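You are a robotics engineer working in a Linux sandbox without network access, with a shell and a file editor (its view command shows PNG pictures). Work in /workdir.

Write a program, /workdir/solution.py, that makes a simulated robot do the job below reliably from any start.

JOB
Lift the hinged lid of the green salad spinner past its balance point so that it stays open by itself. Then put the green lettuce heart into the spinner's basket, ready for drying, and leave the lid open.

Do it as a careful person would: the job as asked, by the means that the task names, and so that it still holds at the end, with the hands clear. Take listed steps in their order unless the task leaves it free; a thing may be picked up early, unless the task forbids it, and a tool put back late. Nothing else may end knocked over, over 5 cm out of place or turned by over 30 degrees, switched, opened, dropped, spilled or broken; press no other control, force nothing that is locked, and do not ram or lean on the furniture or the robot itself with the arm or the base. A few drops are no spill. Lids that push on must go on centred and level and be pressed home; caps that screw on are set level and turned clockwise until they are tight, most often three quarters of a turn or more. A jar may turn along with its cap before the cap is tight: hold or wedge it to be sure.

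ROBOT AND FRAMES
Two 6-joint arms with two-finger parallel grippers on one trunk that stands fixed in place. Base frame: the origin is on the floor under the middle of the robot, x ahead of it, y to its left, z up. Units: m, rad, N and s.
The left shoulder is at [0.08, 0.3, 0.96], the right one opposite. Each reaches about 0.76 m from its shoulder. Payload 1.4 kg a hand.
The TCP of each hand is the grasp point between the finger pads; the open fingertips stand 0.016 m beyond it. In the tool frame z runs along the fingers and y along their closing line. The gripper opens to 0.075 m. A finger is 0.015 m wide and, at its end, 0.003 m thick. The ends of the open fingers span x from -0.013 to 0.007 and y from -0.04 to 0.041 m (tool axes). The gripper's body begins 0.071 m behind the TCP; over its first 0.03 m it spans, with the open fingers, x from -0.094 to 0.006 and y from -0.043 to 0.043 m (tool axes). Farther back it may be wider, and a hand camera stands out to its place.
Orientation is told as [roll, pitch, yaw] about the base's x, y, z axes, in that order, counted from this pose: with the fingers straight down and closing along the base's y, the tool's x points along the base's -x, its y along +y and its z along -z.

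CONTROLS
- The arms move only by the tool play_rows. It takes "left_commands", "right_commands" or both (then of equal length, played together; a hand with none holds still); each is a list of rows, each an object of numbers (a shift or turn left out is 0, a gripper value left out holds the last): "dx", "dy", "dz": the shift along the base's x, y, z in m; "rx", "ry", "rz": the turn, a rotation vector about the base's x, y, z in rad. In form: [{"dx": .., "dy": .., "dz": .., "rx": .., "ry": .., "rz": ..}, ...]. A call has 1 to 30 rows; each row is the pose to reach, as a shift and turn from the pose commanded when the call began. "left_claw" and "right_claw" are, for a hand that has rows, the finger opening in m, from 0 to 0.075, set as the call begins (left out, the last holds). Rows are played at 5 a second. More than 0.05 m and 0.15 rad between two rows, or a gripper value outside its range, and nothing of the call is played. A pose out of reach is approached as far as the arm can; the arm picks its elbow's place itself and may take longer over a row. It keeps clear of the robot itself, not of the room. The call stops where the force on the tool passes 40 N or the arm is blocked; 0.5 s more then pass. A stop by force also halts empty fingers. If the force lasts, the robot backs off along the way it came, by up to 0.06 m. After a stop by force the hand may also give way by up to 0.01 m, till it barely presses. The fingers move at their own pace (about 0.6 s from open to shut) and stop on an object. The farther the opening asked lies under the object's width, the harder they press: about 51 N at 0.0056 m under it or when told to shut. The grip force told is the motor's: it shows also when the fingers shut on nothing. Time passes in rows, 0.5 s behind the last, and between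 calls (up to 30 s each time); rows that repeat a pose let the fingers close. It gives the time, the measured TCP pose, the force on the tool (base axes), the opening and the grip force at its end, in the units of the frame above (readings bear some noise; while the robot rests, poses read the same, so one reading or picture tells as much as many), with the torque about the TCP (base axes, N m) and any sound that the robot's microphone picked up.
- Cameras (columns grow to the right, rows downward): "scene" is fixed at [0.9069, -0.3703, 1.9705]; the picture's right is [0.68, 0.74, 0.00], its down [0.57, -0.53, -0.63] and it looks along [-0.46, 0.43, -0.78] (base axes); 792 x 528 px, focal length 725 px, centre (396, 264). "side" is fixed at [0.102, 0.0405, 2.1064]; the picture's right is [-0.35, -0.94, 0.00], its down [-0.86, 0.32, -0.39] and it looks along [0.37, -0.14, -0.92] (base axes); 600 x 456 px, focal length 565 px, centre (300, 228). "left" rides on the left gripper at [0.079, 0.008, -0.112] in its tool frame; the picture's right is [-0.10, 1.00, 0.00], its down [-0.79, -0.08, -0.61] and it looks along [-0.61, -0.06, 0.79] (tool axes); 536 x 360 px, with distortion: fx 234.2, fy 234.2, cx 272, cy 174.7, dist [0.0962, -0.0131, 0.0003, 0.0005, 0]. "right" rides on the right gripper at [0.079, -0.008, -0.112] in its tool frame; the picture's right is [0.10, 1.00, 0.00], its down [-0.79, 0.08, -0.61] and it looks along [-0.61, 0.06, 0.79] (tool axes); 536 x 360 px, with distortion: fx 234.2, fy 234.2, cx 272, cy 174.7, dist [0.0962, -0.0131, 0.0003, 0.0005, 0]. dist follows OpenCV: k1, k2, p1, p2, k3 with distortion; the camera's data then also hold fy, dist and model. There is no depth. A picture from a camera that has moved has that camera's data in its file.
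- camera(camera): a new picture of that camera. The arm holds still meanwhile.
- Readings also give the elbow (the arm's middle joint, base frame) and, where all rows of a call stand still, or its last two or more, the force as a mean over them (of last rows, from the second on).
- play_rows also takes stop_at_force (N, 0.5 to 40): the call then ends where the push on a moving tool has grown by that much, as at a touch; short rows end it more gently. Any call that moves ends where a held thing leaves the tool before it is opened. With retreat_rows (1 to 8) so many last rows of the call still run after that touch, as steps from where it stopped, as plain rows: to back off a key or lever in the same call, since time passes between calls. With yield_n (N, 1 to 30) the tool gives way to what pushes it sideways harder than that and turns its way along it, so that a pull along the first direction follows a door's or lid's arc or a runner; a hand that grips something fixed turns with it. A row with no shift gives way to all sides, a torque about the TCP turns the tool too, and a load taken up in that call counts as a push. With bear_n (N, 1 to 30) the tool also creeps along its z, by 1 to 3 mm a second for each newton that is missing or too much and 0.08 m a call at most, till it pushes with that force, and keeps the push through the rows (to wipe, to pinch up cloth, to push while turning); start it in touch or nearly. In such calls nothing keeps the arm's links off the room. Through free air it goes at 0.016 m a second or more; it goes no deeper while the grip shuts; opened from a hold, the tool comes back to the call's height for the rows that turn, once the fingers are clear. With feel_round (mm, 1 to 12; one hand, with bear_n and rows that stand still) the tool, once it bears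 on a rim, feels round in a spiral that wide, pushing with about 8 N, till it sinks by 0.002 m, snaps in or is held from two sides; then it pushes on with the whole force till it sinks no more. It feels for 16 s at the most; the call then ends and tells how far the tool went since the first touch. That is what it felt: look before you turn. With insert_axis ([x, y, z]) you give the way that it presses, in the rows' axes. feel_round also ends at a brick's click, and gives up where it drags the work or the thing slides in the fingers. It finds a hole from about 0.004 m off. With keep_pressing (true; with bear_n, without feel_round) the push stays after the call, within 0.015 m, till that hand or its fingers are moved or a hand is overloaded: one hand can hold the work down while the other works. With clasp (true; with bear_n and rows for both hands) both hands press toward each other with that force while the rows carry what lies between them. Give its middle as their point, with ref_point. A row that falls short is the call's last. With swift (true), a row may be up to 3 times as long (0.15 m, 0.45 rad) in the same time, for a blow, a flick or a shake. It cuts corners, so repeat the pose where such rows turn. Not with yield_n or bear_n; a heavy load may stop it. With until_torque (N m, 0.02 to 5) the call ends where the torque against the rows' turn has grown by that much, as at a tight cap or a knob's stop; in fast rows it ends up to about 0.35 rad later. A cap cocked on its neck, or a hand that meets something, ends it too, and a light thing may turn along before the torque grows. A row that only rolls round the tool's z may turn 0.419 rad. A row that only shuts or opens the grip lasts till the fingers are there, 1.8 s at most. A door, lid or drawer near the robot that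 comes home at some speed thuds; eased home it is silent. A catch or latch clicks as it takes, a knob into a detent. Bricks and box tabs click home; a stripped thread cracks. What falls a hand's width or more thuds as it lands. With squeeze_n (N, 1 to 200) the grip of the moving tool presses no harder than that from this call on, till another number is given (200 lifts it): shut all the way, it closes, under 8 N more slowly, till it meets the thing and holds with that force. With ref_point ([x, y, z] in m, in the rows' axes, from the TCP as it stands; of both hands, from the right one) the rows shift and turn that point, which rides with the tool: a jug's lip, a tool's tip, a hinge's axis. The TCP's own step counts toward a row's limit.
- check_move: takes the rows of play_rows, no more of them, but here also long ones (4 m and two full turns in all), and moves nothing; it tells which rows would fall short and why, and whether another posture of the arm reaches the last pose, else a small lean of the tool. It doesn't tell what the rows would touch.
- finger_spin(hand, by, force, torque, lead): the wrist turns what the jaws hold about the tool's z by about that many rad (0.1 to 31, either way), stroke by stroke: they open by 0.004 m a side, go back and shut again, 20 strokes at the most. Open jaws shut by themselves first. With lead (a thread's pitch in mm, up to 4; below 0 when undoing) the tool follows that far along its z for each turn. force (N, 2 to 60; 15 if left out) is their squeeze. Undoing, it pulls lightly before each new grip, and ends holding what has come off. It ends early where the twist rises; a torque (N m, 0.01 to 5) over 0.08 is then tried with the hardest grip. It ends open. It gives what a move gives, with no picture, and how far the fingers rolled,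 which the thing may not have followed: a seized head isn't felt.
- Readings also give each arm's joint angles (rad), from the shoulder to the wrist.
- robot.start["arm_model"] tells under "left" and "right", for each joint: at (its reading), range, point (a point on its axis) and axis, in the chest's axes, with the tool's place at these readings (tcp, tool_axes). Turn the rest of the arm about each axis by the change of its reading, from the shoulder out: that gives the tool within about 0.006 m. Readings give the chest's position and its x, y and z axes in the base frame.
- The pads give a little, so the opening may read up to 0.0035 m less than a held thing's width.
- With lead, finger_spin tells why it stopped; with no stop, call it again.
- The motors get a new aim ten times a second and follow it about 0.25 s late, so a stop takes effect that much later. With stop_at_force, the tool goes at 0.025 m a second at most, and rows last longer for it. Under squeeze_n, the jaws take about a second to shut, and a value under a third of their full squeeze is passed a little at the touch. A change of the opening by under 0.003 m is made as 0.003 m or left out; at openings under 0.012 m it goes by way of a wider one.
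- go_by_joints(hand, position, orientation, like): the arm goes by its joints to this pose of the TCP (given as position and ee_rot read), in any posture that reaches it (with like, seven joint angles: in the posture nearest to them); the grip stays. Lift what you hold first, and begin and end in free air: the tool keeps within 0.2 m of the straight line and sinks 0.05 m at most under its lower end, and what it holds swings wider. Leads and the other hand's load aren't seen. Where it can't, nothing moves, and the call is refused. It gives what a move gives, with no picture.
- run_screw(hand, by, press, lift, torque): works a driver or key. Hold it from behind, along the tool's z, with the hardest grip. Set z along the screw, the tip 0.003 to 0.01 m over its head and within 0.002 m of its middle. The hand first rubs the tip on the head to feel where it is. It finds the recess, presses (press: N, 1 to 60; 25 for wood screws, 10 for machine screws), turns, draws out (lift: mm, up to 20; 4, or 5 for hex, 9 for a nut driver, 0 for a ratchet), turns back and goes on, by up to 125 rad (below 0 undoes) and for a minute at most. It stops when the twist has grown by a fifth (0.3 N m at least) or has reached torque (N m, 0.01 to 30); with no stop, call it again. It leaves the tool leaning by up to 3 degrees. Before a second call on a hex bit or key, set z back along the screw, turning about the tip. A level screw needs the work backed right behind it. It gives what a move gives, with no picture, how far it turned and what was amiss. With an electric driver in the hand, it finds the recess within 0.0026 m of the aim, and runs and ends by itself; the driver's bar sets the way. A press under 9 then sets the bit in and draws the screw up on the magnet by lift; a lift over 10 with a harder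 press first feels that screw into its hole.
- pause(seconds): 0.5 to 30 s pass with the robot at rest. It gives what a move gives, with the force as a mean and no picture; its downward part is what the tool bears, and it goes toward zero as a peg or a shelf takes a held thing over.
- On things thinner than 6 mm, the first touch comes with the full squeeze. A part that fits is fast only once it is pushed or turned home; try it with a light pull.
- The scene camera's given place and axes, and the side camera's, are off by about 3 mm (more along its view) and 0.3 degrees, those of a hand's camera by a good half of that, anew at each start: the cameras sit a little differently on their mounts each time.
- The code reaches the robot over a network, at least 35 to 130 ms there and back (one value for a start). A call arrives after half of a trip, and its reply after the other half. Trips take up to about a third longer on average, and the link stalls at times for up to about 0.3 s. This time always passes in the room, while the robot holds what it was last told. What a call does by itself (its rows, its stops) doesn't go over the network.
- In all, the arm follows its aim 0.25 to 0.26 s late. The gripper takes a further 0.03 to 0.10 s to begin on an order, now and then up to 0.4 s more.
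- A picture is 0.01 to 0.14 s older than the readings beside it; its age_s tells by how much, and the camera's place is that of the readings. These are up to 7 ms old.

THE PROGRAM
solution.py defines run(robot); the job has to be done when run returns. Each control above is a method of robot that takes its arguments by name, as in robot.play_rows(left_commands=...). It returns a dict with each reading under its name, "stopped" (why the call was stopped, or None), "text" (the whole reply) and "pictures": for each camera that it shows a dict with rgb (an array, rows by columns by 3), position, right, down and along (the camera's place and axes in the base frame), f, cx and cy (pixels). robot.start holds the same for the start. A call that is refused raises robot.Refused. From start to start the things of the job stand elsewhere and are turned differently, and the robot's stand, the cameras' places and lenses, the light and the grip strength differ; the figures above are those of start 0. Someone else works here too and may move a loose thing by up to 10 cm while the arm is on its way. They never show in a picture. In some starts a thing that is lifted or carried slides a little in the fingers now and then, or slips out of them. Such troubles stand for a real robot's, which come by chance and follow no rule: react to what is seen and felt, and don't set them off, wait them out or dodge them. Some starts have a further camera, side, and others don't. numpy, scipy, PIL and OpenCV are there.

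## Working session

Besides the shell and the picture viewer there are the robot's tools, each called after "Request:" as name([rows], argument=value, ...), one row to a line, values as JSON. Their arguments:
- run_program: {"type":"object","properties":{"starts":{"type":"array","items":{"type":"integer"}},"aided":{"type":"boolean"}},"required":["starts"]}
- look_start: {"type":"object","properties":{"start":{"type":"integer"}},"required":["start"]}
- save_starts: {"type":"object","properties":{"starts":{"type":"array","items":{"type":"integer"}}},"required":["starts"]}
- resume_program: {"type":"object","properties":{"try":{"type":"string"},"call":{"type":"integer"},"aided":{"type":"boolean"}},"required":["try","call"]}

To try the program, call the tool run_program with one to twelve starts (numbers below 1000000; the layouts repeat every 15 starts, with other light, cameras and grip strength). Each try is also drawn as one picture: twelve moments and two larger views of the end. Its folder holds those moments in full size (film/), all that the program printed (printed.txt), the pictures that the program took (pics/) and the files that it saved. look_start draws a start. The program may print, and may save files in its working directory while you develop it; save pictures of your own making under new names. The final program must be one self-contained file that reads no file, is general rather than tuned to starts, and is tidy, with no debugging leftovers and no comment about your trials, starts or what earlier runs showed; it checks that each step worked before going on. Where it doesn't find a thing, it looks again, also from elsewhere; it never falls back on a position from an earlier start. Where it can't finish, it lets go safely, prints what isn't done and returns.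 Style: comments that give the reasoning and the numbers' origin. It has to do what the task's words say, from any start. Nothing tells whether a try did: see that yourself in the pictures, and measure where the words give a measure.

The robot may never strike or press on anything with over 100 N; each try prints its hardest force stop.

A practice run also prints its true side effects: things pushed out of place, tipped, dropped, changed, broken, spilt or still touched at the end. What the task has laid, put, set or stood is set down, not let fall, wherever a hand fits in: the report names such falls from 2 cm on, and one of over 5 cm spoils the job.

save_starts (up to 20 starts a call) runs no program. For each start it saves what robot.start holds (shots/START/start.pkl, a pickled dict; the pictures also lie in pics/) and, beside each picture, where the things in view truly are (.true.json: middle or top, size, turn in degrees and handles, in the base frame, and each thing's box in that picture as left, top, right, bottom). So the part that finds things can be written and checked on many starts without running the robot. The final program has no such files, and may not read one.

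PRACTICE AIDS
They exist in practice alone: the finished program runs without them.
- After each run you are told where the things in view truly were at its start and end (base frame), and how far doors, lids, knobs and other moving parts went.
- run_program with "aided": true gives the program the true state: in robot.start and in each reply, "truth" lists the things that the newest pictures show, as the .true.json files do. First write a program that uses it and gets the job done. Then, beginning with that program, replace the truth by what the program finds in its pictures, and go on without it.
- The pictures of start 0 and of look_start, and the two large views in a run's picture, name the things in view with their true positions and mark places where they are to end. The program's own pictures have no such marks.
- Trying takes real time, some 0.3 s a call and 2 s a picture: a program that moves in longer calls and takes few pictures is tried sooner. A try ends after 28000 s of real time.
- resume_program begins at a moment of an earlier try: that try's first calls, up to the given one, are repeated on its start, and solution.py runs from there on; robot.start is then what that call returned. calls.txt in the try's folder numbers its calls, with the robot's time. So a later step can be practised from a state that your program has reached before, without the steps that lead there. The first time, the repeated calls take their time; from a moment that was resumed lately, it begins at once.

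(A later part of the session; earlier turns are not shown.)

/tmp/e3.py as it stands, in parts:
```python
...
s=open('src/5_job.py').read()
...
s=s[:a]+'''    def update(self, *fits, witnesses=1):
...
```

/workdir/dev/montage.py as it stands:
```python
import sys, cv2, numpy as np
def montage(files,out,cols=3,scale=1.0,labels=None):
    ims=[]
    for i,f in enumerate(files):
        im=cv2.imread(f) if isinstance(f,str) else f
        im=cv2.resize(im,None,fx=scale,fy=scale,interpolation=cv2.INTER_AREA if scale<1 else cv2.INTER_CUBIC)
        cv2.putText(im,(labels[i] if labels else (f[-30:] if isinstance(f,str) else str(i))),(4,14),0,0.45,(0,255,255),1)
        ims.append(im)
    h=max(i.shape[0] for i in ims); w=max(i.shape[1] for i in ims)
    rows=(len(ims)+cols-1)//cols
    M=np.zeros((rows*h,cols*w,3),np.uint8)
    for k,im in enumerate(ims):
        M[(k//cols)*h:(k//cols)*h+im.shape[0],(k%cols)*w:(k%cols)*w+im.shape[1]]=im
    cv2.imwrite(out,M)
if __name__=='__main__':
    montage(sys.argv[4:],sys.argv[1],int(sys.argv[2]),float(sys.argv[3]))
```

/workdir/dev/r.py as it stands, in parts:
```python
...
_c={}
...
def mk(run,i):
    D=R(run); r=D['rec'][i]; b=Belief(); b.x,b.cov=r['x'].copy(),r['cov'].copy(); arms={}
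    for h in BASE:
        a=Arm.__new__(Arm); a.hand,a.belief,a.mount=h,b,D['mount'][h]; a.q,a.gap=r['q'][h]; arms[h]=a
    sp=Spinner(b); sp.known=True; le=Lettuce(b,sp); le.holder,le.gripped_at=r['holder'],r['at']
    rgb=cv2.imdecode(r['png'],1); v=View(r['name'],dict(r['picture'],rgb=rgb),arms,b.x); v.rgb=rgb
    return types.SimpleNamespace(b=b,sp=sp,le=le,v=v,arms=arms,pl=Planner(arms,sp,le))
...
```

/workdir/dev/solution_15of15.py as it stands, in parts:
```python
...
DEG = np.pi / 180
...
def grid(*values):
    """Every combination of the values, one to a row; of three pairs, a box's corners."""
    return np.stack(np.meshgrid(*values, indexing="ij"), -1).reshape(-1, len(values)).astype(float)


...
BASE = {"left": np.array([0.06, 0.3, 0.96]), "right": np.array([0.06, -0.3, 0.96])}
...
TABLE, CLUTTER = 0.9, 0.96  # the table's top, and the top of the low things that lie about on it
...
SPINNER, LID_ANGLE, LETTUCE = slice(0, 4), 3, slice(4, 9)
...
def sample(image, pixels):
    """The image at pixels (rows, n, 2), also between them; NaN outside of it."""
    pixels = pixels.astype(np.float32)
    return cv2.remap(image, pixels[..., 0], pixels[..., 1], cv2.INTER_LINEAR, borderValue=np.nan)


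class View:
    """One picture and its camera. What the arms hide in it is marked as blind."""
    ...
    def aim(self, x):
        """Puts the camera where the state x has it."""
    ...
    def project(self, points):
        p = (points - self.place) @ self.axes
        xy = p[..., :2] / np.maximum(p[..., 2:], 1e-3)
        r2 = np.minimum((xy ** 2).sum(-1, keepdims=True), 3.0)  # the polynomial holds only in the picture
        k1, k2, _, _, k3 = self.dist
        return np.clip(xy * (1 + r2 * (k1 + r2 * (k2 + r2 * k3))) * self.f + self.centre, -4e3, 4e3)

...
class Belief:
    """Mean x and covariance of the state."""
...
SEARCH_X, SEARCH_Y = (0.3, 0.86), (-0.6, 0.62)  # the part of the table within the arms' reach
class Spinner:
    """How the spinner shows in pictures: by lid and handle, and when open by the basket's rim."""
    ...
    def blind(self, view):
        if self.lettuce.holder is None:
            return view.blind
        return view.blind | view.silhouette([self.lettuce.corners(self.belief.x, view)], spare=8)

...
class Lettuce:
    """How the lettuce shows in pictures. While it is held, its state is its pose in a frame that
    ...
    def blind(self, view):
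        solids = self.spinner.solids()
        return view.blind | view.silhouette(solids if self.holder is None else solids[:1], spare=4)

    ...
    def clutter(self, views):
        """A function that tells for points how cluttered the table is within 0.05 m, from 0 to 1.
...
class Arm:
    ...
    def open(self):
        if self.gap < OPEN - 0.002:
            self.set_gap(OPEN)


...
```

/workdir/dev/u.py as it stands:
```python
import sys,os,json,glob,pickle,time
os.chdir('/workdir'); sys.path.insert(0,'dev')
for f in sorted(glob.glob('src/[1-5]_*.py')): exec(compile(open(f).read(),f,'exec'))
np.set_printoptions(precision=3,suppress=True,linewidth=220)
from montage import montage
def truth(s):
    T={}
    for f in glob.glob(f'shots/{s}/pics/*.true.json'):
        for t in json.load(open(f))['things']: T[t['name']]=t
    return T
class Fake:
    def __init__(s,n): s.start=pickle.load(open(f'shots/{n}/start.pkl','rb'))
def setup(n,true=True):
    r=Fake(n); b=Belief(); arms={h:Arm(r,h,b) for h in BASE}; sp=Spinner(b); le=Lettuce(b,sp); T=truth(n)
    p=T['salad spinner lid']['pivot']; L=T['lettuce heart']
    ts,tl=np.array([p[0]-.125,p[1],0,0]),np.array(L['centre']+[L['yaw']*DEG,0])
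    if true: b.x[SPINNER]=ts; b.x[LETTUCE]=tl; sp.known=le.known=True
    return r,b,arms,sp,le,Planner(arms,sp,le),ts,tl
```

View /tmp/m.png

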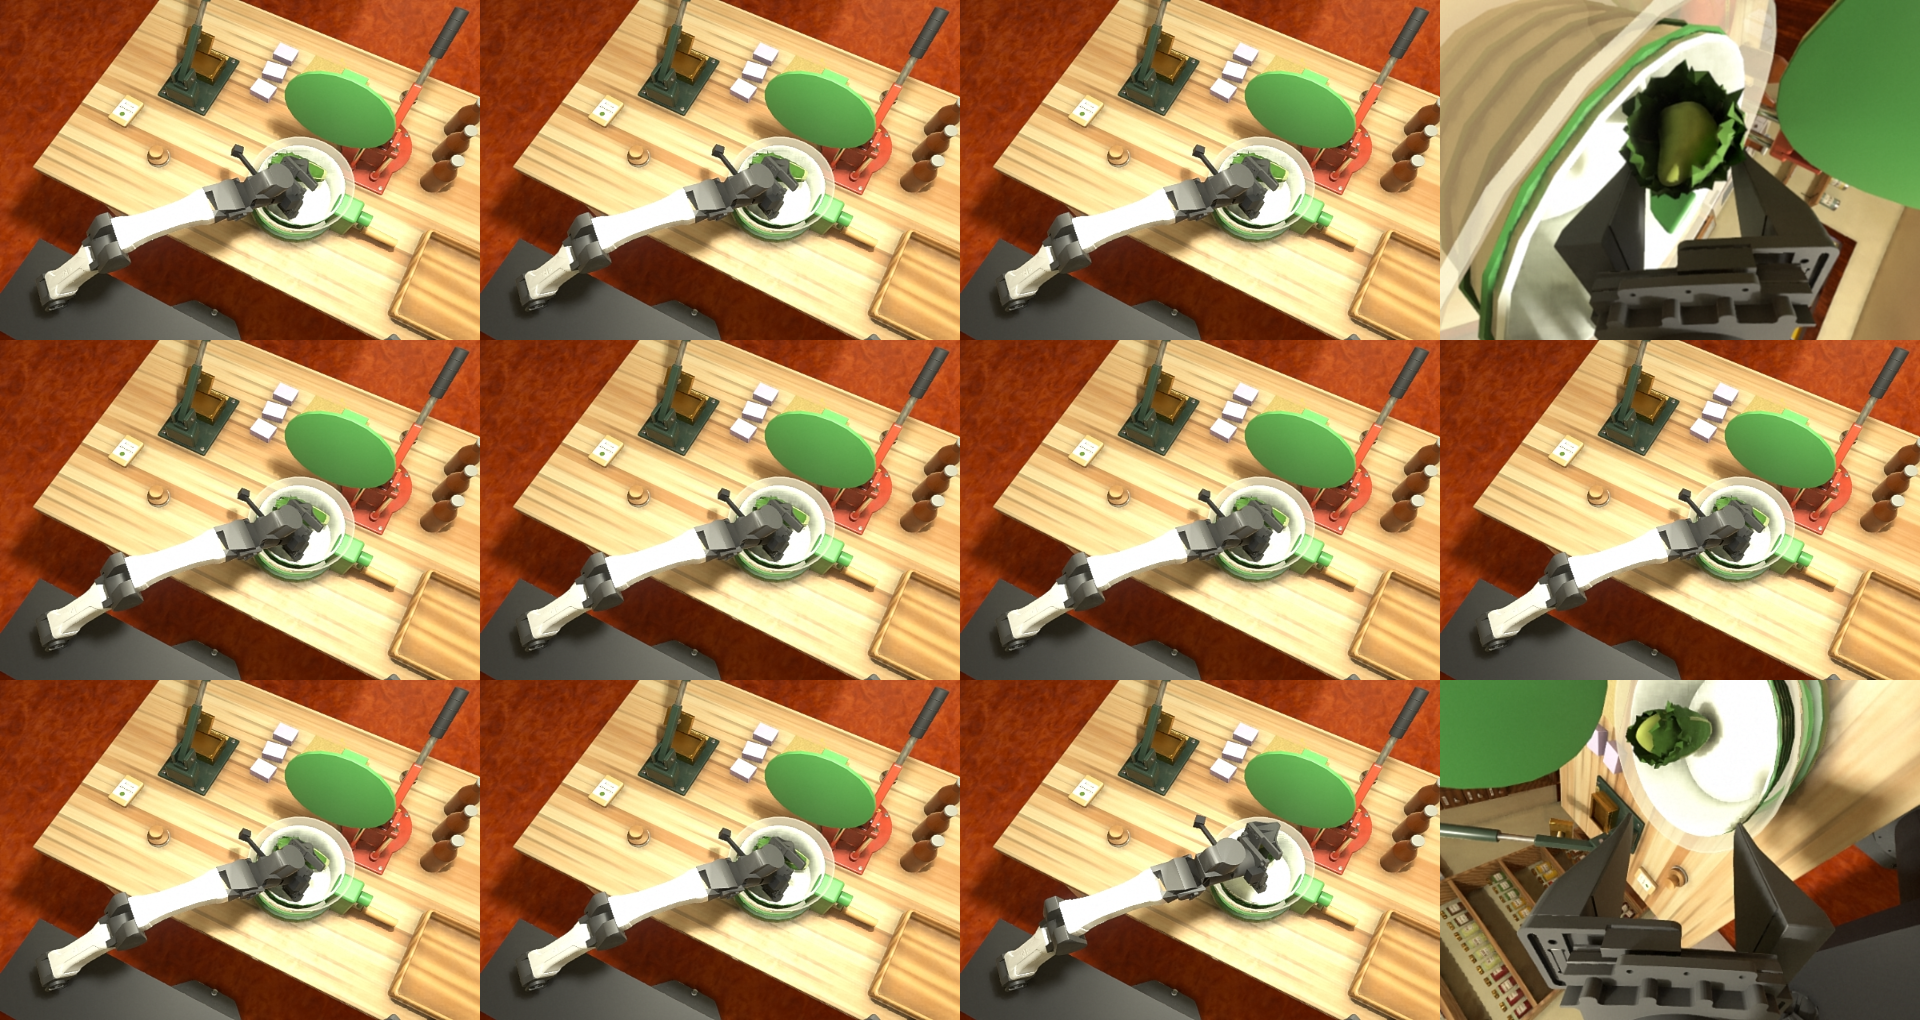

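```bash
cd /workdir && grep -E "plan_|held|^pick|^lay" runs/023_start177/log.txt | cut -c1-220; echo; for r in runs/018_start* runs/013_start* runs/012_start* runs/017_* runs/019_*; do [ -f $r/log.txt ] && echo "$r $(grep -E 'plan_picking' $r/log.txt | tail -1 | cut -c16-100) | $(grep held $r/log.txt | tail -1)"; done; cat dev/dry.py
```

```text
   plan_opening right cost 0.3 [1.359 1.309] 1.6s
   plan_opening left cost 0.9 [-0.054  0.061 -1.051  1.728 -0.047  0.056 -0.867  1.987 -1.659] 1.6s
   plan_picking left cost 18.4 [ 0.     0.913 -0.237  0.451  3.142  0.94   0.197 -1.165  0.039  0.02   0.029  0.015  0.402] 2.5s
   plan_placing left cost 8.7 [ 0.851  0.184  1.745  0.019 -0.04   0.002  0.015  0.625] 1.0s
      held [-9. -0. 10.] [-0.77  0.    0.64] margin 0.09 room 4 let 5 sink 15
   plan_placing right cost 1.3 [ 0.474  0.158  1.434  0.03  -0.008  0.001  0.016  0.546] 1.0s
      held [-9. -0. 10.] [-0.77  0.    0.64] margin 0.11 room 15 let 9 sink 14
   plan_turning left cost 19.0 [-0.011  0.87  -0.29   0.52   3.142  0.42   0.127  1.416 -0.012  0.656 -0.061  0.001  0.   ] 4.7s
pick ['']
lay_in_basket []
   plan_placing left cost 8.7 [ 0.887  0.016 -1.309  0.04   0.008  0.013  0.015  0.31 ] 0.9s
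      held [-3. -1.  8.] [ 0.64  0.03 -0.77] margin 0.09 room 4 let 5 sink 19
   plan_placing left cost 10.1 [ 0.888  0.014 -1.237  0.04   0.008  0.016  0.015  0.303] 0.3s
      held [-1. -0. 11.] [ 0.67  0.05 -0.74] margin 0.09 room 3 let 4 sink 20
   plan_placing left cost 11.0 [ 0.904  0.014 -1.212  0.04   0.008  0.018  0.015  0.31 ] 0.3s
      held [-1.  0. 12.] [ 0.67  0.06 -0.74] margin 0.09 room 3 let 4 sink 22

runs/018_start105  left cost 1.5 [-0.014  0.641 -0.061  0.235  0.     0.483  0.068  1.359  0.008 -0.029 |       held [-10.   4.  13.] [-0.82 -0.03  0.57] margin 0.10 room 13 let 7 sink 11
runs/018_start106  left cost 2.3 [-0.015  0.564  0.104  0.429  0.     0.578 -0.038  1.39   0.014 -0.036 |       held [-12.   4.  17.] [-0.79  0.03  0.61] margin 0.10 room 13 let 7 sink 10
runs/018_start107  left cost 2.8 [-0.013  0.513 -0.207  0.221  0.     0.542 -0.106 -1.265  0.025  0.006 |       held [-14.  -1.  12.] [-0.88  0.03  0.47] margin 0.10 room 13 let 6 sink 8
runs/018_start108  left cost 2.4 [-0.016  0.684 -0.112  0.08   0.     0.57  -0.043  1.159 -0.001 -0.033 |       held [-13.  -3.  16.] [-0.75 -0.    0.66] margin 0.10 room 14 let 8 sink 9
runs/018_start109  left cost 2.8 [-0.015  0.739  0.212  0.004  0.     0.593 -0.071  1.054 -0.004 -0.033 |       held [-13.   2.  12.] [-0.76 -0.01  0.65] margin 0.10 room 14 let 8 sink 13
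runs/018_start110  left cost 2.8 [-0.015  0.683  0.124  0.091  0.     0.592  0.008  1.309  0.008 -0.037 |       held [-8.  2. 15.] [-0.77  0.03  0.64] margin 0.10 room 13 let 7 sink 11
runs/018_start111  right cost 1.8 [-0.015  0.693 -0.2    0.148  0.     0.545 -0.185  0.852  0.016 -0.02 |       held [-11.   0.  13.] [-0.8  -0.01  0.59] margin 0.10 room 14 let 8 sink 11
runs/018_start112  left cost 2.9 [-0.013  0.748  0.069  0.009  0.     0.633  0.055 -1.244  0.038  0.01  |       held [-13.   0.  12.] [-0.75  0.01  0.66] margin 0.10 room 14 let 8 sink 13
runs/018_start113  left cost 2.9 [-0.013  0.795 -0.097  0.143  0.     0.67   0.107 -1.134  0.035  0.019 |       held [-4. -0. 17.] [-0.66 -0.    0.76] margin 0.10 room 14 let 8 sink 14
runs/018_start114  left cost 2.7 [-0.013  0.678  0.078  0.147  0.     0.669 -0.059 -1.427  0.04   0.005 |       held [-6.  2. 12.] [-0.76  0.01  0.65] margin 0.10 room 11 let 6 sink 13
runs/018_start115  right cost 2.3 [-0.014  0.686 -0.082  0.03   0.     0.567 -0.112 -1.533  0.022  0.03 |       held [-10.  -1.  12.] [-0.79 -0.04  0.62] margin 0.10 room 13 let 7 sink 12
runs/018_start117  right cost 1.6 [-0.015  0.681 -0.095  0.356  0.     0.483 -0.162  0.719  0.013 -0.02 |       held [-12.   0.  16.] [-0.71  0.01  0.71] margin 0.10 room 15 let 9 sink 11
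runs/013_start22  left cost 1.9 [-0.013  0.711  0.092  0.134  0.     0.612 -0.024 -1.326  0.037  0.008 |       held [-7.  3. 17.] [-0.65  0.01  0.76] margin 0.10 room 13 let 8 sink 13
runs/013_start23  left cost 2.6 [-0.014  0.745 -0.04   0.169  0.     0.626 -0.166 -1.452  0.037  0.003 |       held [-11.  -2.   8.] [-0.39 -0.06  0.92] margin 0.10 room 14 let 12 sink 23
runs/013_start24  left cost 2.5 [-0.015  0.668  0.054  0.519  0.     0.627 -0.086 -1.369  0.038  0.003 |       held [-7.  3. 18.] [-0.68  0.01  0.73] margin 0.10 room 14 let 8 sink 13
runs/013_start25  right cost 1.8 [-0.015  0.65  -0.006  0.008  0.     0.564  0.006  1.27   0.036 -0.00 |       held [-10.  -1.  13.] [-0.77  0.01  0.63] margin 0.10 room 14 let 8 sink 13
runs/013_start28  left cost 2.2 [-0.015  0.673  0.044  0.013  0.     0.655 -0.002 -1.349  0.039  0.007 |       held [-0. -5. 12.] [ 0.2  -0.04  0.98] margin 0.10 room 11 let 5 sink 31
runs/013_start29  left cost 2.2 [-0.013  0.728  0.149  0.364  0.     0.513  0.051 -1.036  0.028  0.018 |       held [-9.  1. 11.] [-0.71  0.01  0.71] margin 0.10 room 14 let 8 sink 14
runs/013_start32  left cost 1.7 [-0.014  0.595 -0.11   0.454  0.     0.572 -0.028 -1.357  0.035  0.005 |   !! lay_in_basket the left arm was stopped: stopped in row 16 (left hand): the held thing left the tool; the commanded pose is now the measured one
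runs/013_start35  left cost 2.3 [-0.012  0.716  0.136  0.     0.     0.601  0.017 -1.249  0.038  0.011 |       held [ 2. -4. 13.] [-0.26 -0.08  0.96] margin 0.12 room 16 let 8 sink 26
runs/013_start36  right cost 3.6 [-0.015  0.635 -0.105  0.007  0.     0.614 -0.199  0.981  0.028 -0.02 |       held [-8. -0. 13.] [-0.79 -0.03  0.61] margin 0.10 room 13 let 7 sink 11
runs/013_start37  left cost 1.9 [-0.013  0.711  0.094  0.18   0.     0.591 -0.036 -1.305  0.035  0.01  |       held [-9.  0. 11.] [-0.8   0.02  0.59] margin 0.10 room 13 let 6 sink 12
runs/013_start42  right cost 1.3 [-0.014  0.552 -0.116  0.081  0.     0.513  0.076  1.426  0.035 -0.00 |       held [-12.  -1.  11.] [-0.84  0.04  0.55] margin 0.10 room 13 let 8 sink 12
runs/013_start44  left cost 1.8 [-0.011  0.683  0.134  0.484  0.     0.484 -0.145 -1.441  0.029  0.004 |       held [-3.  1. 15.] [-0.74  0.03  0.67] margin 0.10 room 15 let 8 sink 12
runs/012_start0  left cost 5.9 [-0.006  0.779  0.048  0.147  3.142  0.548 -0.08  -1.382  0.038  0.008 |       held [7. 1. 0.] [ 0.76  0.   -0.65] margin 0.09 room 7 let 3 sink 15
runs/012_start1  left cost 2.5 [-0.014  0.672  0.052  0.524  0.     0.553  0.006  1.157 -0.002 -0.028 |       held [-10.   1.  13.] [-0.78  0.    0.62] margin 0.10 room 13 let 7 sink 12
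runs/012_start11  right cost 1.1 [-0.013  0.568 -0.05   0.08   0.     0.451  0.162  1.534  0.033  0.00 |       held [-22.   1.  14.] [-0.76  0.08  0.64] margin 0.11 room 15 let 9 sink 11
runs/012_start12  right cost 1.5 [-0.013  0.555 -0.082  0.156  0.     0.494  0.156  1.532  0.034 -0.00 |       held [-13.  -1.  10.] [-0.84  0.04  0.53] margin 0.10 room 14 let 8 sink 11
runs/012_start4  left cost 3.7 [-0.015  0.855  0.163  0.126  0.     0.614 -0.091 -1.181  0.033  0.012 |       held [-4.  0.  6.] [-0.73 -0.03  0.68] margin 0.10 room 12 let 7 sink 19
runs/012_start6  right cost 2.0 [-0.014  0.655 -0.069  0.479  0.     0.54  -0.063 -1.46   0.024  0.02 |       held [-7.  2. 15.] [-0.15  0.    0.99] margin 0.12 room 16 let 10 sink 28
runs/017_start60  left cost 5.8 [-0.008  0.723  0.138  0.339  3.142  0.537 -0.073 -1.291  0.034  0.012 |       held [ 9.  2. -3.] [ 0.77  0.03 -0.64] margin 0.09 room 8 let 3 sink 19
runs/017_start62  left cost 1.6 [-0.016  0.564 -0.113  0.139  0.     0.553 -0.108 -1.478  0.036 -0.003 |       held [-16.   1.  13.] [-0.82 -0.03  0.57] margin 0.10 room 14 let 8 sink 11
runs/017_start64  left cost 2.1 [-0.014  0.739  0.192  0.063  0.     0.588  0.013 -1.113  0.028  0.015 |       held [-14.  -1.  11.] [-0.72  0.03  0.69] margin 0.10 room 14 let 8 sink 12
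runs/017_start67  left cost 2.0 [-0.014  0.711  0.082  0.001  0.     0.612 -0.156 -1.503  0.039 -0.001 |       held [-10.   2.  14.] [-0.71  0.02  0.71] margin 0.10 room 14 let 8 sink 13
runs/017_start72  right cost 2.2 [-0.015  0.588 -0.23   0.088  0.     0.564  0.071  1.354  0.036 -0.00 |       held [-10.  -0.  19.] [-0.7  -0.07  0.71] margin 0.10 room 14 let 8 sink 10
runs/017_start73  left cost 2.3 [-0.016  0.708 -0.079  0.524  0.     0.642  0.083 -1.155  0.035  0.016 |   !! lay_in_basket the left arm was stopped: stopped in row 21 (left hand): the held thing left the tool; the commanded pose is now the measured one
runs/019_start126  right cost 1.1 [-0.013  0.543 -0.154  0.168  0.     0.378 -0.122 -1.479  0.013  0.02 |       held [-12.  -0.   6.] [-0.82 -0.01  0.57] margin 0.10 room 13 let 7 sink 15
runs/019_start131  right cost 1.7 [-0.013  0.602 -0.119  0.012  0.     0.483  0.141  1.42   0.032 -0.00 |       held [-13.   0.   9.] [-0.81  0.03  0.59] margin 0.10 room 15 let 9 sink 12
runs/019_start60  left cost 1.4 [-0.014  0.619 -0.039  0.312  0.     0.456 -0.018  1.197  0.002 -0.028 |       held [-11.   3.  13.] [-0.78 -0.    0.63] margin 0.10 room 15 let 9 sink 11
runs/019_start62  left cost 1.8 [-0.014  0.594  0.114  0.391  0.     0.589 -0.041 -1.399  0.038  0.002 |       held [-9.  1. 17.] [-0.78  0.05  0.63] margin 0.10 room 14 let 8 sink 11
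runs/019_start64  left cost 3.6 [-0.017  0.714  0.254  0.005  0.     0.625  0.074  1.347  0.013 -0.036 |       held [-12.  -2.  18.] [-0.76  0.08  0.64] margin 0.10 room 14 let 8 sink 9
runs/019_start73  left cost 2.1 [-0.016  0.671  0.036  0.204  0.     0.636  0.054 -1.242  0.037  0.012 |   !! lay_in_basket the left arm was stopped: stopped in row 23 (left hand): the held thing left the tool; the commanded pose is now the measured one
# kinematic dry run: perfect arms, no vision. usage: dry.py layouts [dx dy dyaw of the spinner] 
from u import *
class Ref(Exception): pass
class Sim:
    Refused=Ref
    def __init__(s,n):
        s.start=pickle.load(open(f'shots/{n}/start.pkl','rb')); s.r={k:v for k,v in s.start.items() if k!='pictures'}; s.rows=0; s.job=None; s.next_gap=None
    def play_rows(s,**k):
        h='left' if 'left_commands' in k else 'right'; rows=k[h+'_commands']; assert len(rows)<=30; s.rows+=len(rows)+3
        d=np.array([[r[x] for x in('dx','dy','dz','rx','ry','rz')] for r in rows]); d0=np.r_[np.zeros((1,6)),d]
        R=Rot.from_rotvec(d0[:,3:])
        assert length(np.diff(d0[:,:3],axis=0)).max()<=.05 and (R[1:]*R[:-1].inv()).magnitude().max()<=.15
        s.r[h+'_position']=np.array(s.r[h+'_position'])+d[-1,:3]
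        s.r[h+'_ee_rot']=(R[-1]*Rot.from_euler('xyz',s.r[h+'_ee_rot'])).as_euler('xyz')
        if h+'_claw' in k: s.r[h+'_finger_gap']={HANDLE_SQUEEZE:.05,LETTUCE_SQUEEZE:.062}.get(k.get('squeeze_n'),k[h+'_claw'])
        s.r['stopped']=None; s.r['text']=''; return s.r
class Dry(Job):
    def __init__(s,n,ts=None,tl=None,verbose=True):
        r=Sim(n); Job.__init__(s,r); *_,a,b=setup(n); s.ts=a if ts is None else ts(a); s.tl=b if tl is None else tl(b); s.worst=(1,''); s.notes=[]; s.turns=0; s.v=verbose
        rt=s.planner.route
        def route(arm,goal):
            t=time.process_time(); way=rt(arm,goal); c=np.r_[[arm.q],way]; fine=np.linspace(c[:-1],c[1:],4 if len(way)>1 else 60,axis=1).reshape(-1,6); room=s.planner.free_room(arm,fine)
            ms=room.min(0)-np.minimum(np.minimum(room[0],room[-1]),.04); k=ms.argmin(); m=ms[k]; room=room[:,k]
            if m<s.worst[0]: s.worst=(m,'%s %s min %.0f ends %.0f %.0f'%(sys._getframe(3).f_code.co_name,sys._getframe(2).f_code.co_name,room.min()*1e3,room[0]*1e3,room[-1]*1e3))
            return way
        s.planner.route=route
        pp=s.planner.plan_picking
        def plan_picking(g): p=pp(g); s.notes.append('pick %s %.1f'%(p.arm.hand[0],p.cost)); return p
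        s.planner.plan_picking=plan_picking
        po=s.planner.plan_opening
        def plan_opening(): p=po(); s.notes.append('lift %s %.1f push %.1f'%(p[0].arm.hand[0],p[0].cost,p[1].cost)); return p
        s.planner.plan_opening=plan_opening
        s.lettuce.clutter=lambda v:(lambda at:0*at[...,0])
        s.belief.x[SPINNER]=s.ts
    def look(s,*a): return []
    def check(s,*a):
        if sys._getframe(1).f_code.co_name=='push_lid_over': s.belief.x[3]=98*DEG
    def seek(s,thing,views):
        if thing is s.lettuce: s.belief.x[LETTUCE]=s.tl
        return True
    def find_spinner(s): s.spinner.known=True
    def see_in_hand(s,arm,views): m,a=s.lettuce.in_tool(s.belief.x); return m,a[:,0]
    def lay_on_table(s,plan,there): Job.lay_on_table(s,plan,there); s.tl=there; s.notes.append('turn %s %.1f'%(plan.arm.hand[0],plan.cost))
    def let_go_of_lettuce(s,arm):
        s.lettuce_done=sys._getframe(1).f_code.co_name=='lay_in_basket'; Job.let_go_of_lettuce(s,arm)
    def look_into_basket(s):
        middle=vector(*s.spinner.state[:2],FLOOR+2*LYING); s.look_at(s.nearest_arm(middle),middle,steep=60*DEG); s.lettuce_in=getattr(s,'lettuce_done',False)
def go(tag,j):
    t=time.process_time()
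    try: j.do(); j.leave(); res='ok'
    except Setback as e: res='!! %s'%e
    print(tag,res,'; '.join(j.notes),'| %.0fs cpu %.0fs worst %.0f %s'%(j.robot.rows*.2,time.process_time()-t,j.worst[0]*1e3,j.worst[1]),flush=True)
if __name__=='__main__':
    for n in eval(sys.argv[1]): go(n,Dry(n))
```

```bash
cd /workdir && for r in runs/01[2-9]_start*; do [ -f $r/log.txt ] && grep -q plan_turning $r/log.txt && echo "$r $(grep -E 'plan_picking|plan_turning' $r/log.txt | head -3 | awk '{printf "%s %s %s; ", substr($1,6), $2, $4}') $(grep plan_turning $r/log.txt | head -1 | sed 's/.*\[//' | cut -c1-60)"; done; cat dev/u.py; ls runs/*/rec.pkl | wc -l
```

```text
runs/012_start1 picking left 8.3; turning left 2.9; picking left 2.5;  -0.012  0.496  0.081  0.519  3.142  0.47   0.252  4.697 -0.0
runs/012_start12 picking left 19.4; turning left 10.7; picking right 1.5;  -0.008  0.901 -0.189  0.161  3.142  0.43   0.123  1.418 -0.0
runs/013_start25 picking left 9.8; turning left 2.9; picking right 1.8;  -0.012  0.428 -0.     0.413  3.142  0.422  0.125  0.976 -0.0
runs/013_start32 picking left 9.4; turning left 3.6; picking left 1.7;  -0.012  0.541  0.088  0.377  3.142  0.452  0.255  1.326 -0.0
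runs/013_start42 picking left 17.7; turning left 9.2; picking right 1.3;  -0.01   0.876 -0.175  0.     3.142  0.426  0.106  1.364 -0.0
runs/014_start56 picking right 1.6; picking left 15.5; turning left 3.8;  -0.012  0.704 -0.091  0.218  3.142  0.441  0.149  1.244 -0.0
runs/017_start62 picking left 8.6; turning left 3.7; picking left 6.8;  -0.012  0.547  0.074  0.181  3.142  0.482  0.308  4.763 -0.0
runs/017_start72 picking left 18.9; turning left 9.3; picking left 16.5;  -0.012  0.848 -0.291  0.031  3.142  0.448  0.104  1.295 -0.0
runs/018_start105 picking left 6.2; turning left 2.3; picking left 1.5;  -0.012  0.202  0.006  0.476  3.142  0.42   0.293  1.178 -0.0
runs/018_start106 picking left 7.2; turning left 3.0; picking left 2.3;  -0.011  0.483  0.1    0.482  3.142  0.458  0.265  4.73  -0.0
runs/018_start107 picking left 7.8; turning left 3.3; picking left 2.8;  -0.012  0.512  0.11   0.487  3.142  0.445  0.266  1.363 -0.0
runs/018_start115 picking left 15.3; turning left 2.9; picking right 2.3;  -0.012  0.352 -0.015  0.428  3.142  0.432  0.13   0.925 -0.0
runs/018_start117 picking left 19.0; turning left 8.1; picking right 1.6;  -0.011  0.845 -0.283  0.393  3.142  0.433  0.128  1.39  -0.0
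runs/019_start126 picking right 2.1; picking right 9.7; turning left 4.4;  -0.011  0.071 -0.156  0.524  0.     0.496  0.059  0.248 -0.0
runs/019_start60 picking left 6.5; turning left 2.5; picking left 6.3;  -0.012  0.38   0.032  0.421  3.142  0.476  0.386  5.087 -0.0
runs/019_start62 picking left 7.9; turning left 3.6; picking left 7.8;  -0.011  0.541  0.122  0.184  3.142  0.482  0.299  4.73  -0.0
import sys,os,json,glob,pickle,time
os.chdir('/workdir'); sys.path.insert(0,'dev')
for f in sorted(glob.glob('src/[1-5]_*.py')): exec(compile(open(f).read(),f,'exec'))
np.set_printoptions(precision=3,suppress=True,linewidth=220)
from montage import montage
def truth(s):
    T={}
    for f in glob.glob(f'shots/{s}/pics/*.true.json'):
        for t in json.load(open(f))['things']: T[t['name']]=t
    return T
class Fake:
    def __init__(s,n): s.start=pickle.load(open(f'shots/{n}/start.pkl','rb'))
def setup(n,true=True):
    r=Fake(n); b=Belief(); arms={h:Arm(r,h,b) for h in BASE}; sp=Spinner(b); le=Lettuce(b,sp); T=truth(n)
    p=T['salad spinner lid']['pivot']; L=T['lettuce heart']
    ts,tl=np.array([p[0]-.125,p[1],0,0]),np.array(L['centre']+[L['yaw']*DEG,0])
    if true: b.x[SPINNER]=ts; b.x[LETTUCE]=tl; sp.known=le.known=True
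    return r,b,arms,sp,le,Planner(arms,sp,le),ts,tl
61
```

```bash
cd /workdir && ls dev; grep -n -B1 -A12 "^locate_lettuce" runs/023_start177/log.txt | cut -c1-200 | head -30; sed -n 1,40p dev/replay.py 2>/dev/null
```

```text
a1.py
a2.py
a3.py
a4.py
a5.py
a6.py
a7.py
a8.py
a9.py
a9b.py
b1.py
b2.py
b3.py
b4.py
body.py
build.sh
c1.py
c2.py
c3.py
c4.py
cal.pkl
cam.py
crop.py
d1.py
d2.py
d3.py
d4.py
d5.py
d6.pkl
d6.py
d7.py
d8.py
dbg.py
droptest.py
dry.py
e1.py
e2.py
e3.py
e4.py
ed.py
explib.py
head.py
k0.py
k1.py
kin.py
mk.sh
montage.py
moved.py
r.py
s1.py
s2.py
s3.py
shifttest.py
sol_012.py
solution_15of15.py
src_15of15
sum.py
t.py
u.py
vis0.py
watch.py
58-  fit 18 salad s [('scene', 18), ('side', 19)] sup [0.79 0.69] sur 0 [549.  -98.2  -0.8  96.1] d [-0.1  0.5 -0.1 -0.2] 
59:locate_lettuce []
60-  fit 19 lettuce [('scene', 20), ('side', 21)] sup [0.91 0.82] sur 1 [675.5 115.6 930.4 124.3  -0.3] d [  5.5   5.6  -0.6 -10.7  -0.3] 
61-  fit 20 lettuce [('scene', 20), ('side', 21)] sup [0.54 0.74] sur 2 [669.2 122.7 930.8 301.8  -0.3] d [ -0.8  12.7  -0.2 -13.2  -0.3] 
62-    play l 14 t 80.3 at [0.559 0.147 1.07 ] err [-4.8  2.6  0.9] 0.9deg gap 0.0746 F [-6.4, 2.9, -4.3]  
63-  fit 21 lettuce [('scene', 20), ('side', 21), ('left', 22)] sup [0.88 0.88 0.73] sur 3 [675.5 114.5 930.  123.4  -0.8] d [  5.5   4.5  -1.  -11.6  -0.8]  hand [ 3.5 -1.1  2.4] off [-0.1  0.2 -0.3 
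64-  fit 22 lettuce [('scene', 20), ('side', 21), ('left', 22)] sup [0.54 0.74 0.45] sur 3 [668.3 124.3 930.5 302.9   0.2] d [ -1.7  14.3  -0.5 -12.1   0.2]  hand [ 2.  -2.2  1.7] off [-0.1  0.2 -0.3 
65-   plan_picking left cost 18.4 [ 0.     0.913 -0.237  0.451  3.142  0.94   0.197 -1.165  0.039  0.02   0.029  0.015  0.402] 2.5s
66-   plan_placing left cost 8.7 [ 0.851  0.184  1.745  0.019 -0.04   0.002  0.015  0.625] 1.0s
67-      held [-9. -0. 10.] [-0.77  0.    0.64] margin 0.09 room 4 let 5 sink 15
68-   plan_placing right cost 1.3 [ 0.474  0.158  1.434  0.03  -0.008  0.001  0.016  0.546] 1.0s
69-      held [-9. -0. 10.] [-0.77  0.    0.64] margin 0.11 room 15 let 9 sink 14
70-   plan_turning left cost 19.0 [-0.011  0.87  -0.29   0.52   3.142  0.42   0.127  1.416 -0.012  0.656 -0.061  0.001  0.   ] 4.7s
71-pick ['']
```

```bash
cd /workdir && cat dev/r.py; cat > dev/f1.py <<'EOF'
from u import *
def load(run):
    D=pickle.load(open(f'runs/{run}/rec.pkl','rb')); return D
class A(Arm):
    def __init__(s,hand,b,mount): s.hand,s.belief,s.mount=hand,b,mount
def views(D,ids,b=None):
    R=D['rec'][ids[-1]]; b=Belief(); b.x=R['x'].copy(); b.cov=R['cov'].copy()
    arms={h:A(h,b,D['mount'][h]) for h in BASE}; V=[]
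    for i in ids:
        r=D['rec'][i]
        for h in BASE: arms[h].q,arms[h].gap=r['q'][h]
        rgb=cv2.imdecode(r['png'],1); v=View(r['name'],dict(r['picture'],rgb=rgb),arms,b.x); v.rgb=rgb; V.append(v)
    sp=Spinner(b); le=Lettuce(b,sp); sp.known=True
    return V,b,arms,sp,le
if __name__=='__main__':
    D=load('023_start177'); V,b,arms,sp,le=views(D,[20,21,22]); b.x[LETTUCE]=.6755,.1145,.930,123.4*DEG,0
    xs,ys=np.arange(*SEARCH_X,.005),np.arange(*SEARCH_Y,.005); pts=grid(xs,ys,TABLE+.01).reshape(len(xs),len(ys),3)
    rows=[]
    for v in V:
        v.aim(b.x); px=v.project(pts).astype(np.float32)
        im=cv2.remap(v.rgb[:,:,::-1].copy(),px[...,0],px[...,1],1)
        t=np.dstack([(~v.wood)*255,(np.hypot(*np.gradient(v.brightness))>.1)*255,(le.blind(v)>0)*120]).astype(np.uint8)
        rows.append(np.hstack([im,cv2.remap(t,px[...,0],px[...,1],1),cv2.cvtColor((le.clutter([v])(pts)*255).astype(np.uint8),8)]))
    cv2.imwrite('/tmp/m.png',cv2.resize(np.vstack(rows),None,fx=2.2,fy=2.2))
EOF
cd dev && python f1.py
```

```text
# offline replay helpers: R(run) gives records; mk(run,i) a View with belief
import sys,pickle,glob,types,numpy as np,cv2
src=''.join(open(f).read() for f in sorted(glob.glob('/workdir/src/[1-5]_*.py')))
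exec(compile(src,'sol','exec'),globals())
np.set_printoptions(precision=3,suppress=True,linewidth=200)
_c={}
def R(run):
    if run not in _c: _c[run]=pickle.load(open(f'/workdir/runs/{run}/rec.pkl','rb'))
    return _c[run]
def mk(run,i):
    D=R(run); r=D['rec'][i]; b=Belief(); b.x,b.cov=r['x'].copy(),r['cov'].copy(); arms={}
    for h in BASE:
        a=Arm.__new__(Arm); a.hand,a.belief,a.mount=h,b,D['mount'][h]; a.q,a.gap=r['q'][h]; arms[h]=a
    sp=Spinner(b); sp.known=True; le=Lettuce(b,sp); le.holder,le.gripped_at=r['holder'],r['at']
    rgb=cv2.imdecode(r['png'],1); v=View(r['name'],dict(r['picture'],rgb=rgb),arms,b.x); v.rgb=rgb
    return types.SimpleNamespace(b=b,sp=sp,le=le,v=v,arms=arms,pl=Planner(arms,sp,le))
def overlay(thing,view,xs,scale=1,gain=1):
    im=cv2.resize(np.clip(view.rgb[:,:,::-1]*float(gain),0,255).astype(np.uint8),None,fx=scale,fy=scale,interpolation=cv2.INTER_CUBIC)
    for x,col in zip(xs,((255,255,0),(255,0,255))):
        view.aim(x); c=thing.corners(x,view)
        for kind,mix,nr in thing.contours(view,c,x):
            for u in (view.project(mix@c)+.5)*scale-.5: cv2.circle(im,(int(u[0]*8),int(u[1]*8)),8,col,-1,cv2.LINE_AA,3)
    return im
```

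View /tmp/m.png

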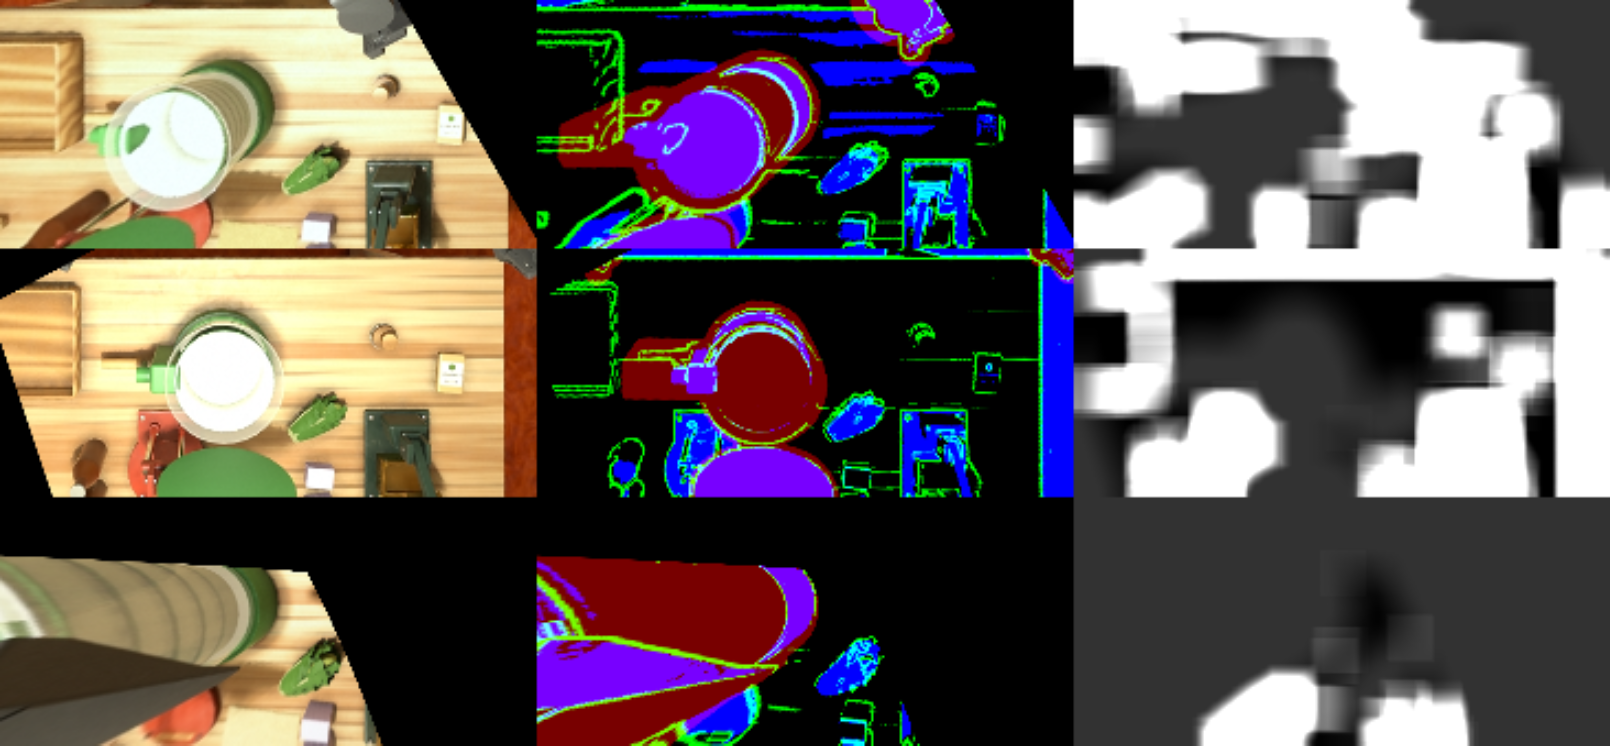

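```bash
cd /workdir && cat > dev/f2.py <<'EOF'
from r import *
import os
out=[]
for f in sorted(glob.glob('/workdir/runs/0[12]*/rec.pkl')):
    run=f.split('/')[-2]
    try: D=R(run)
    except Exception as e: continue
    rec=D['rec']
    if len(rec[0]['x'])!=39: continue
    sx,sy=rec[4]['x'][:2]
    ids=[i for i,r in enumerate(rec) if r['name'] in('scene','side') and r['x'][3]>1.5][:2]
    line=run
    for i in ids:
        m=mk(run,i); v=m.v; v.aim(m.b.x)
        pts=grid(np.arange(sx-.19,sx-.10,.004),np.arange(sy+.08,sy+.3,.004),TABLE)[None]
        px=v.project(pts); ok=sample(m.le.blind(v).astype(np.float32),px)[0]==0
        c=np.stack([sample(cv2.GaussianBlur(v.rgb[...,k].astype(np.float32),(0,0),.8),px)[0] for k in range(3)],1)[ok]
        w=sample(v.wood.astype(np.float32),px)[0][ok]
        if len(c)<50: continue
        out.append(c)
        bad=(w<.5).mean()
        if bad>.02: line+=' | %s bad %.2f e.g. %s'%(v.name,bad,np.median(c[w<.5],0).round())
    if '|' in line: print(line)
    _c.clear()
c=np.concatenate(out); r,g,b=c.T
print(len(out),'views; percentiles r/g',np.percentile(r/g,[.1,1,50,99,99.9]),'b/r',np.percentile(b/r,[.1,1,50,99,99.9]),'r',np.percentile(r,[.1,1,50]))
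EOF
cd dev && python f2.py
```

```text
Traceback (most recent call last):
  File "/workdir/dev/f2.py", line 24, in <module>
    _c.clear()
    ^^
NameError: name '_c' is not defined. Did you mean: 'c'?
```

```bash
cd /workdir/dev && sed -i 's/    _c.clear()/    import r as _r; _r._c.clear()/' f2.py && python f2.py
```

```text
012_start11 | scene bad 0.63 e.g. [54. 67. 22.] | side bad 0.04 e.g. [78. 99. 44.]
013_start24 | scene bad 0.02 e.g. [ 87. 117.  40.]
013_start36 | scene bad 0.24 e.g. [48. 56. 14.]
014_start48 | scene bad 0.13 e.g. [ 82. 108.  40.] | side bad 0.06 e.g. [105. 130.  55.]
014_start56 | scene bad 0.34 e.g. [41. 50. 17.] | side bad 0.21 e.g. [69. 93. 42.]
017_start60 | scene bad 0.09 e.g. [47. 46. 13.] | scene bad 0.09 e.g. [47. 46. 13.]
018_start108 | scene bad 0.25 e.g. [102. 130.  54.] | side bad 0.07 e.g. [ 90. 114.  48.]
018_start111 | side bad 0.03 e.g. [105. 125.  42.]
019_start126 | scene bad 0.13 e.g. [ 97. 128.  49.] | scene bad 0.13 e.g. [ 99. 129.  50.]
019_start131 | scene bad 0.40 e.g. [56. 65. 20.] | scene bad 0.42 e.g. [51. 59. 17.]
023_start156 | scene bad 0.11 e.g. [50. 38. 19.] | side bad 0.02 e.g. [47. 37. 13.]
93 views; percentiles r/g [0.686 0.767 1.208 1.426 1.487] b/r [0.218 0.33  0.567 0.793 0.856] r [ 25.529  46.267 236.721]
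```

```bash
cd /workdir/dev && cat > f3.py <<'EOF'
from r import *
import r as _r
m=mk('023_start177',20); v=m.v
pts=grid(np.arange(.36,.6,.004),np.arange(.06,.22,.004),TABLE)[None]; px=v.project(pts); ok=sample(m.le.blind(v).astype(np.float32),px)[0]==0
c=np.stack([sample(cv2.GaussianBlur(v.rgb[...,k].astype(np.float32),(0,0),.8),px)[0] for k in range(3)],1)[ok]; w=sample(v.wood.astype(np.float32),px)[0][ok]
print((w<.5).mean(),np.percentile(c[w<.5],[5,50,95],axis=0),np.percentile((c[:,1]-c[:,0])[w<.5],[5,50,95,100]),np.percentile((c[:,2]/c[:,0])[w<.5],[5,50,95,100]))
# all saved starts: the strip before the spinner
from glob import glob
for f in sorted(glob('/workdir/runs/02[0-2]_start*/pics/000_s*.png'))+sorted(glob('/workdir/shots/*/pics/000_s*.png')):
    import json
    P=json.load(open(f[:-4]+'.json')); P['rgb']=cv2.imread(f)[:,:,::-1].copy()
    v=View(f.split('_')[-1][:-4],P,{},np.zeros(39))
    px=v.project(grid(np.arange(.38,.7,.004),np.arange(-.3,.3,.004),TABLE)[None])
    c=np.stack([sample(cv2.GaussianBlur(P['rgb'][...,k].astype(np.float32),(0,0),.8),px)[0] for k in range(3)],1); c=c[~np.isnan(c[:,0])]
    r,g,b=c.T; near=(r>150)&(r>.9*g)&(b<.93*r)&(g>.55*r)
    old=(r>g-5)&(g>.55*r)&(b<.88*r+35*(g>240))&(r>60)
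    s=(near&~old).mean()
    if s>.02: print(f[9:],'%.2f'%s,np.median(c[near&~old],0).round())
EOF
python f3.py
```

```text
0.4196060467246908 [[244.709 251.307 207.571]
 [246.226 254.174 218.673]
 [247.87  254.883 231.475]] [5.231 7.823 9.122 9.948] [0.842 0.887 0.942 0.958]
runs/021_start161/pics/000_scene.png 0.06 [247. 255. 217.]
runs/021_start161/pics/000_side.png 0.04 [235. 255. 211.]
runs/022_start177/pics/000_scene.png 0.07 [246. 253. 213.]
runs/022_start177/pics/000_side.png 0.05 [237. 255. 214.]
shots/10/pics/000_scene.png 0.05 [217. 234. 175.]
shots/11/pics/000_scene.png 0.04 [205. 220. 171.]
shots/11/pics/000_side.png 0.03 [227. 250. 203.]
shots/16/pics/000_side.png 0.05 [238. 254. 212.]
shots/18/pics/000_scene.png 0.04 [199. 195. 179.]
shots/19/pics/000_scene.png 0.04 [234. 254. 189.]
shots/19/pics/000_side.png 0.05 [237. 255. 201.]
shots/2/pics/000_side.png 0.07 [213. 232. 175.]
shots/4/pics/000_side.png 0.02 [223. 247. 185.]
shots/5/pics/000_side.png 0.08 [237. 254. 190.]
shots/7/pics/000_scene.png 0.03 [233. 254. 197.]
shots/9/pics/000_side.png 0.02 [210. 231. 172.]
```

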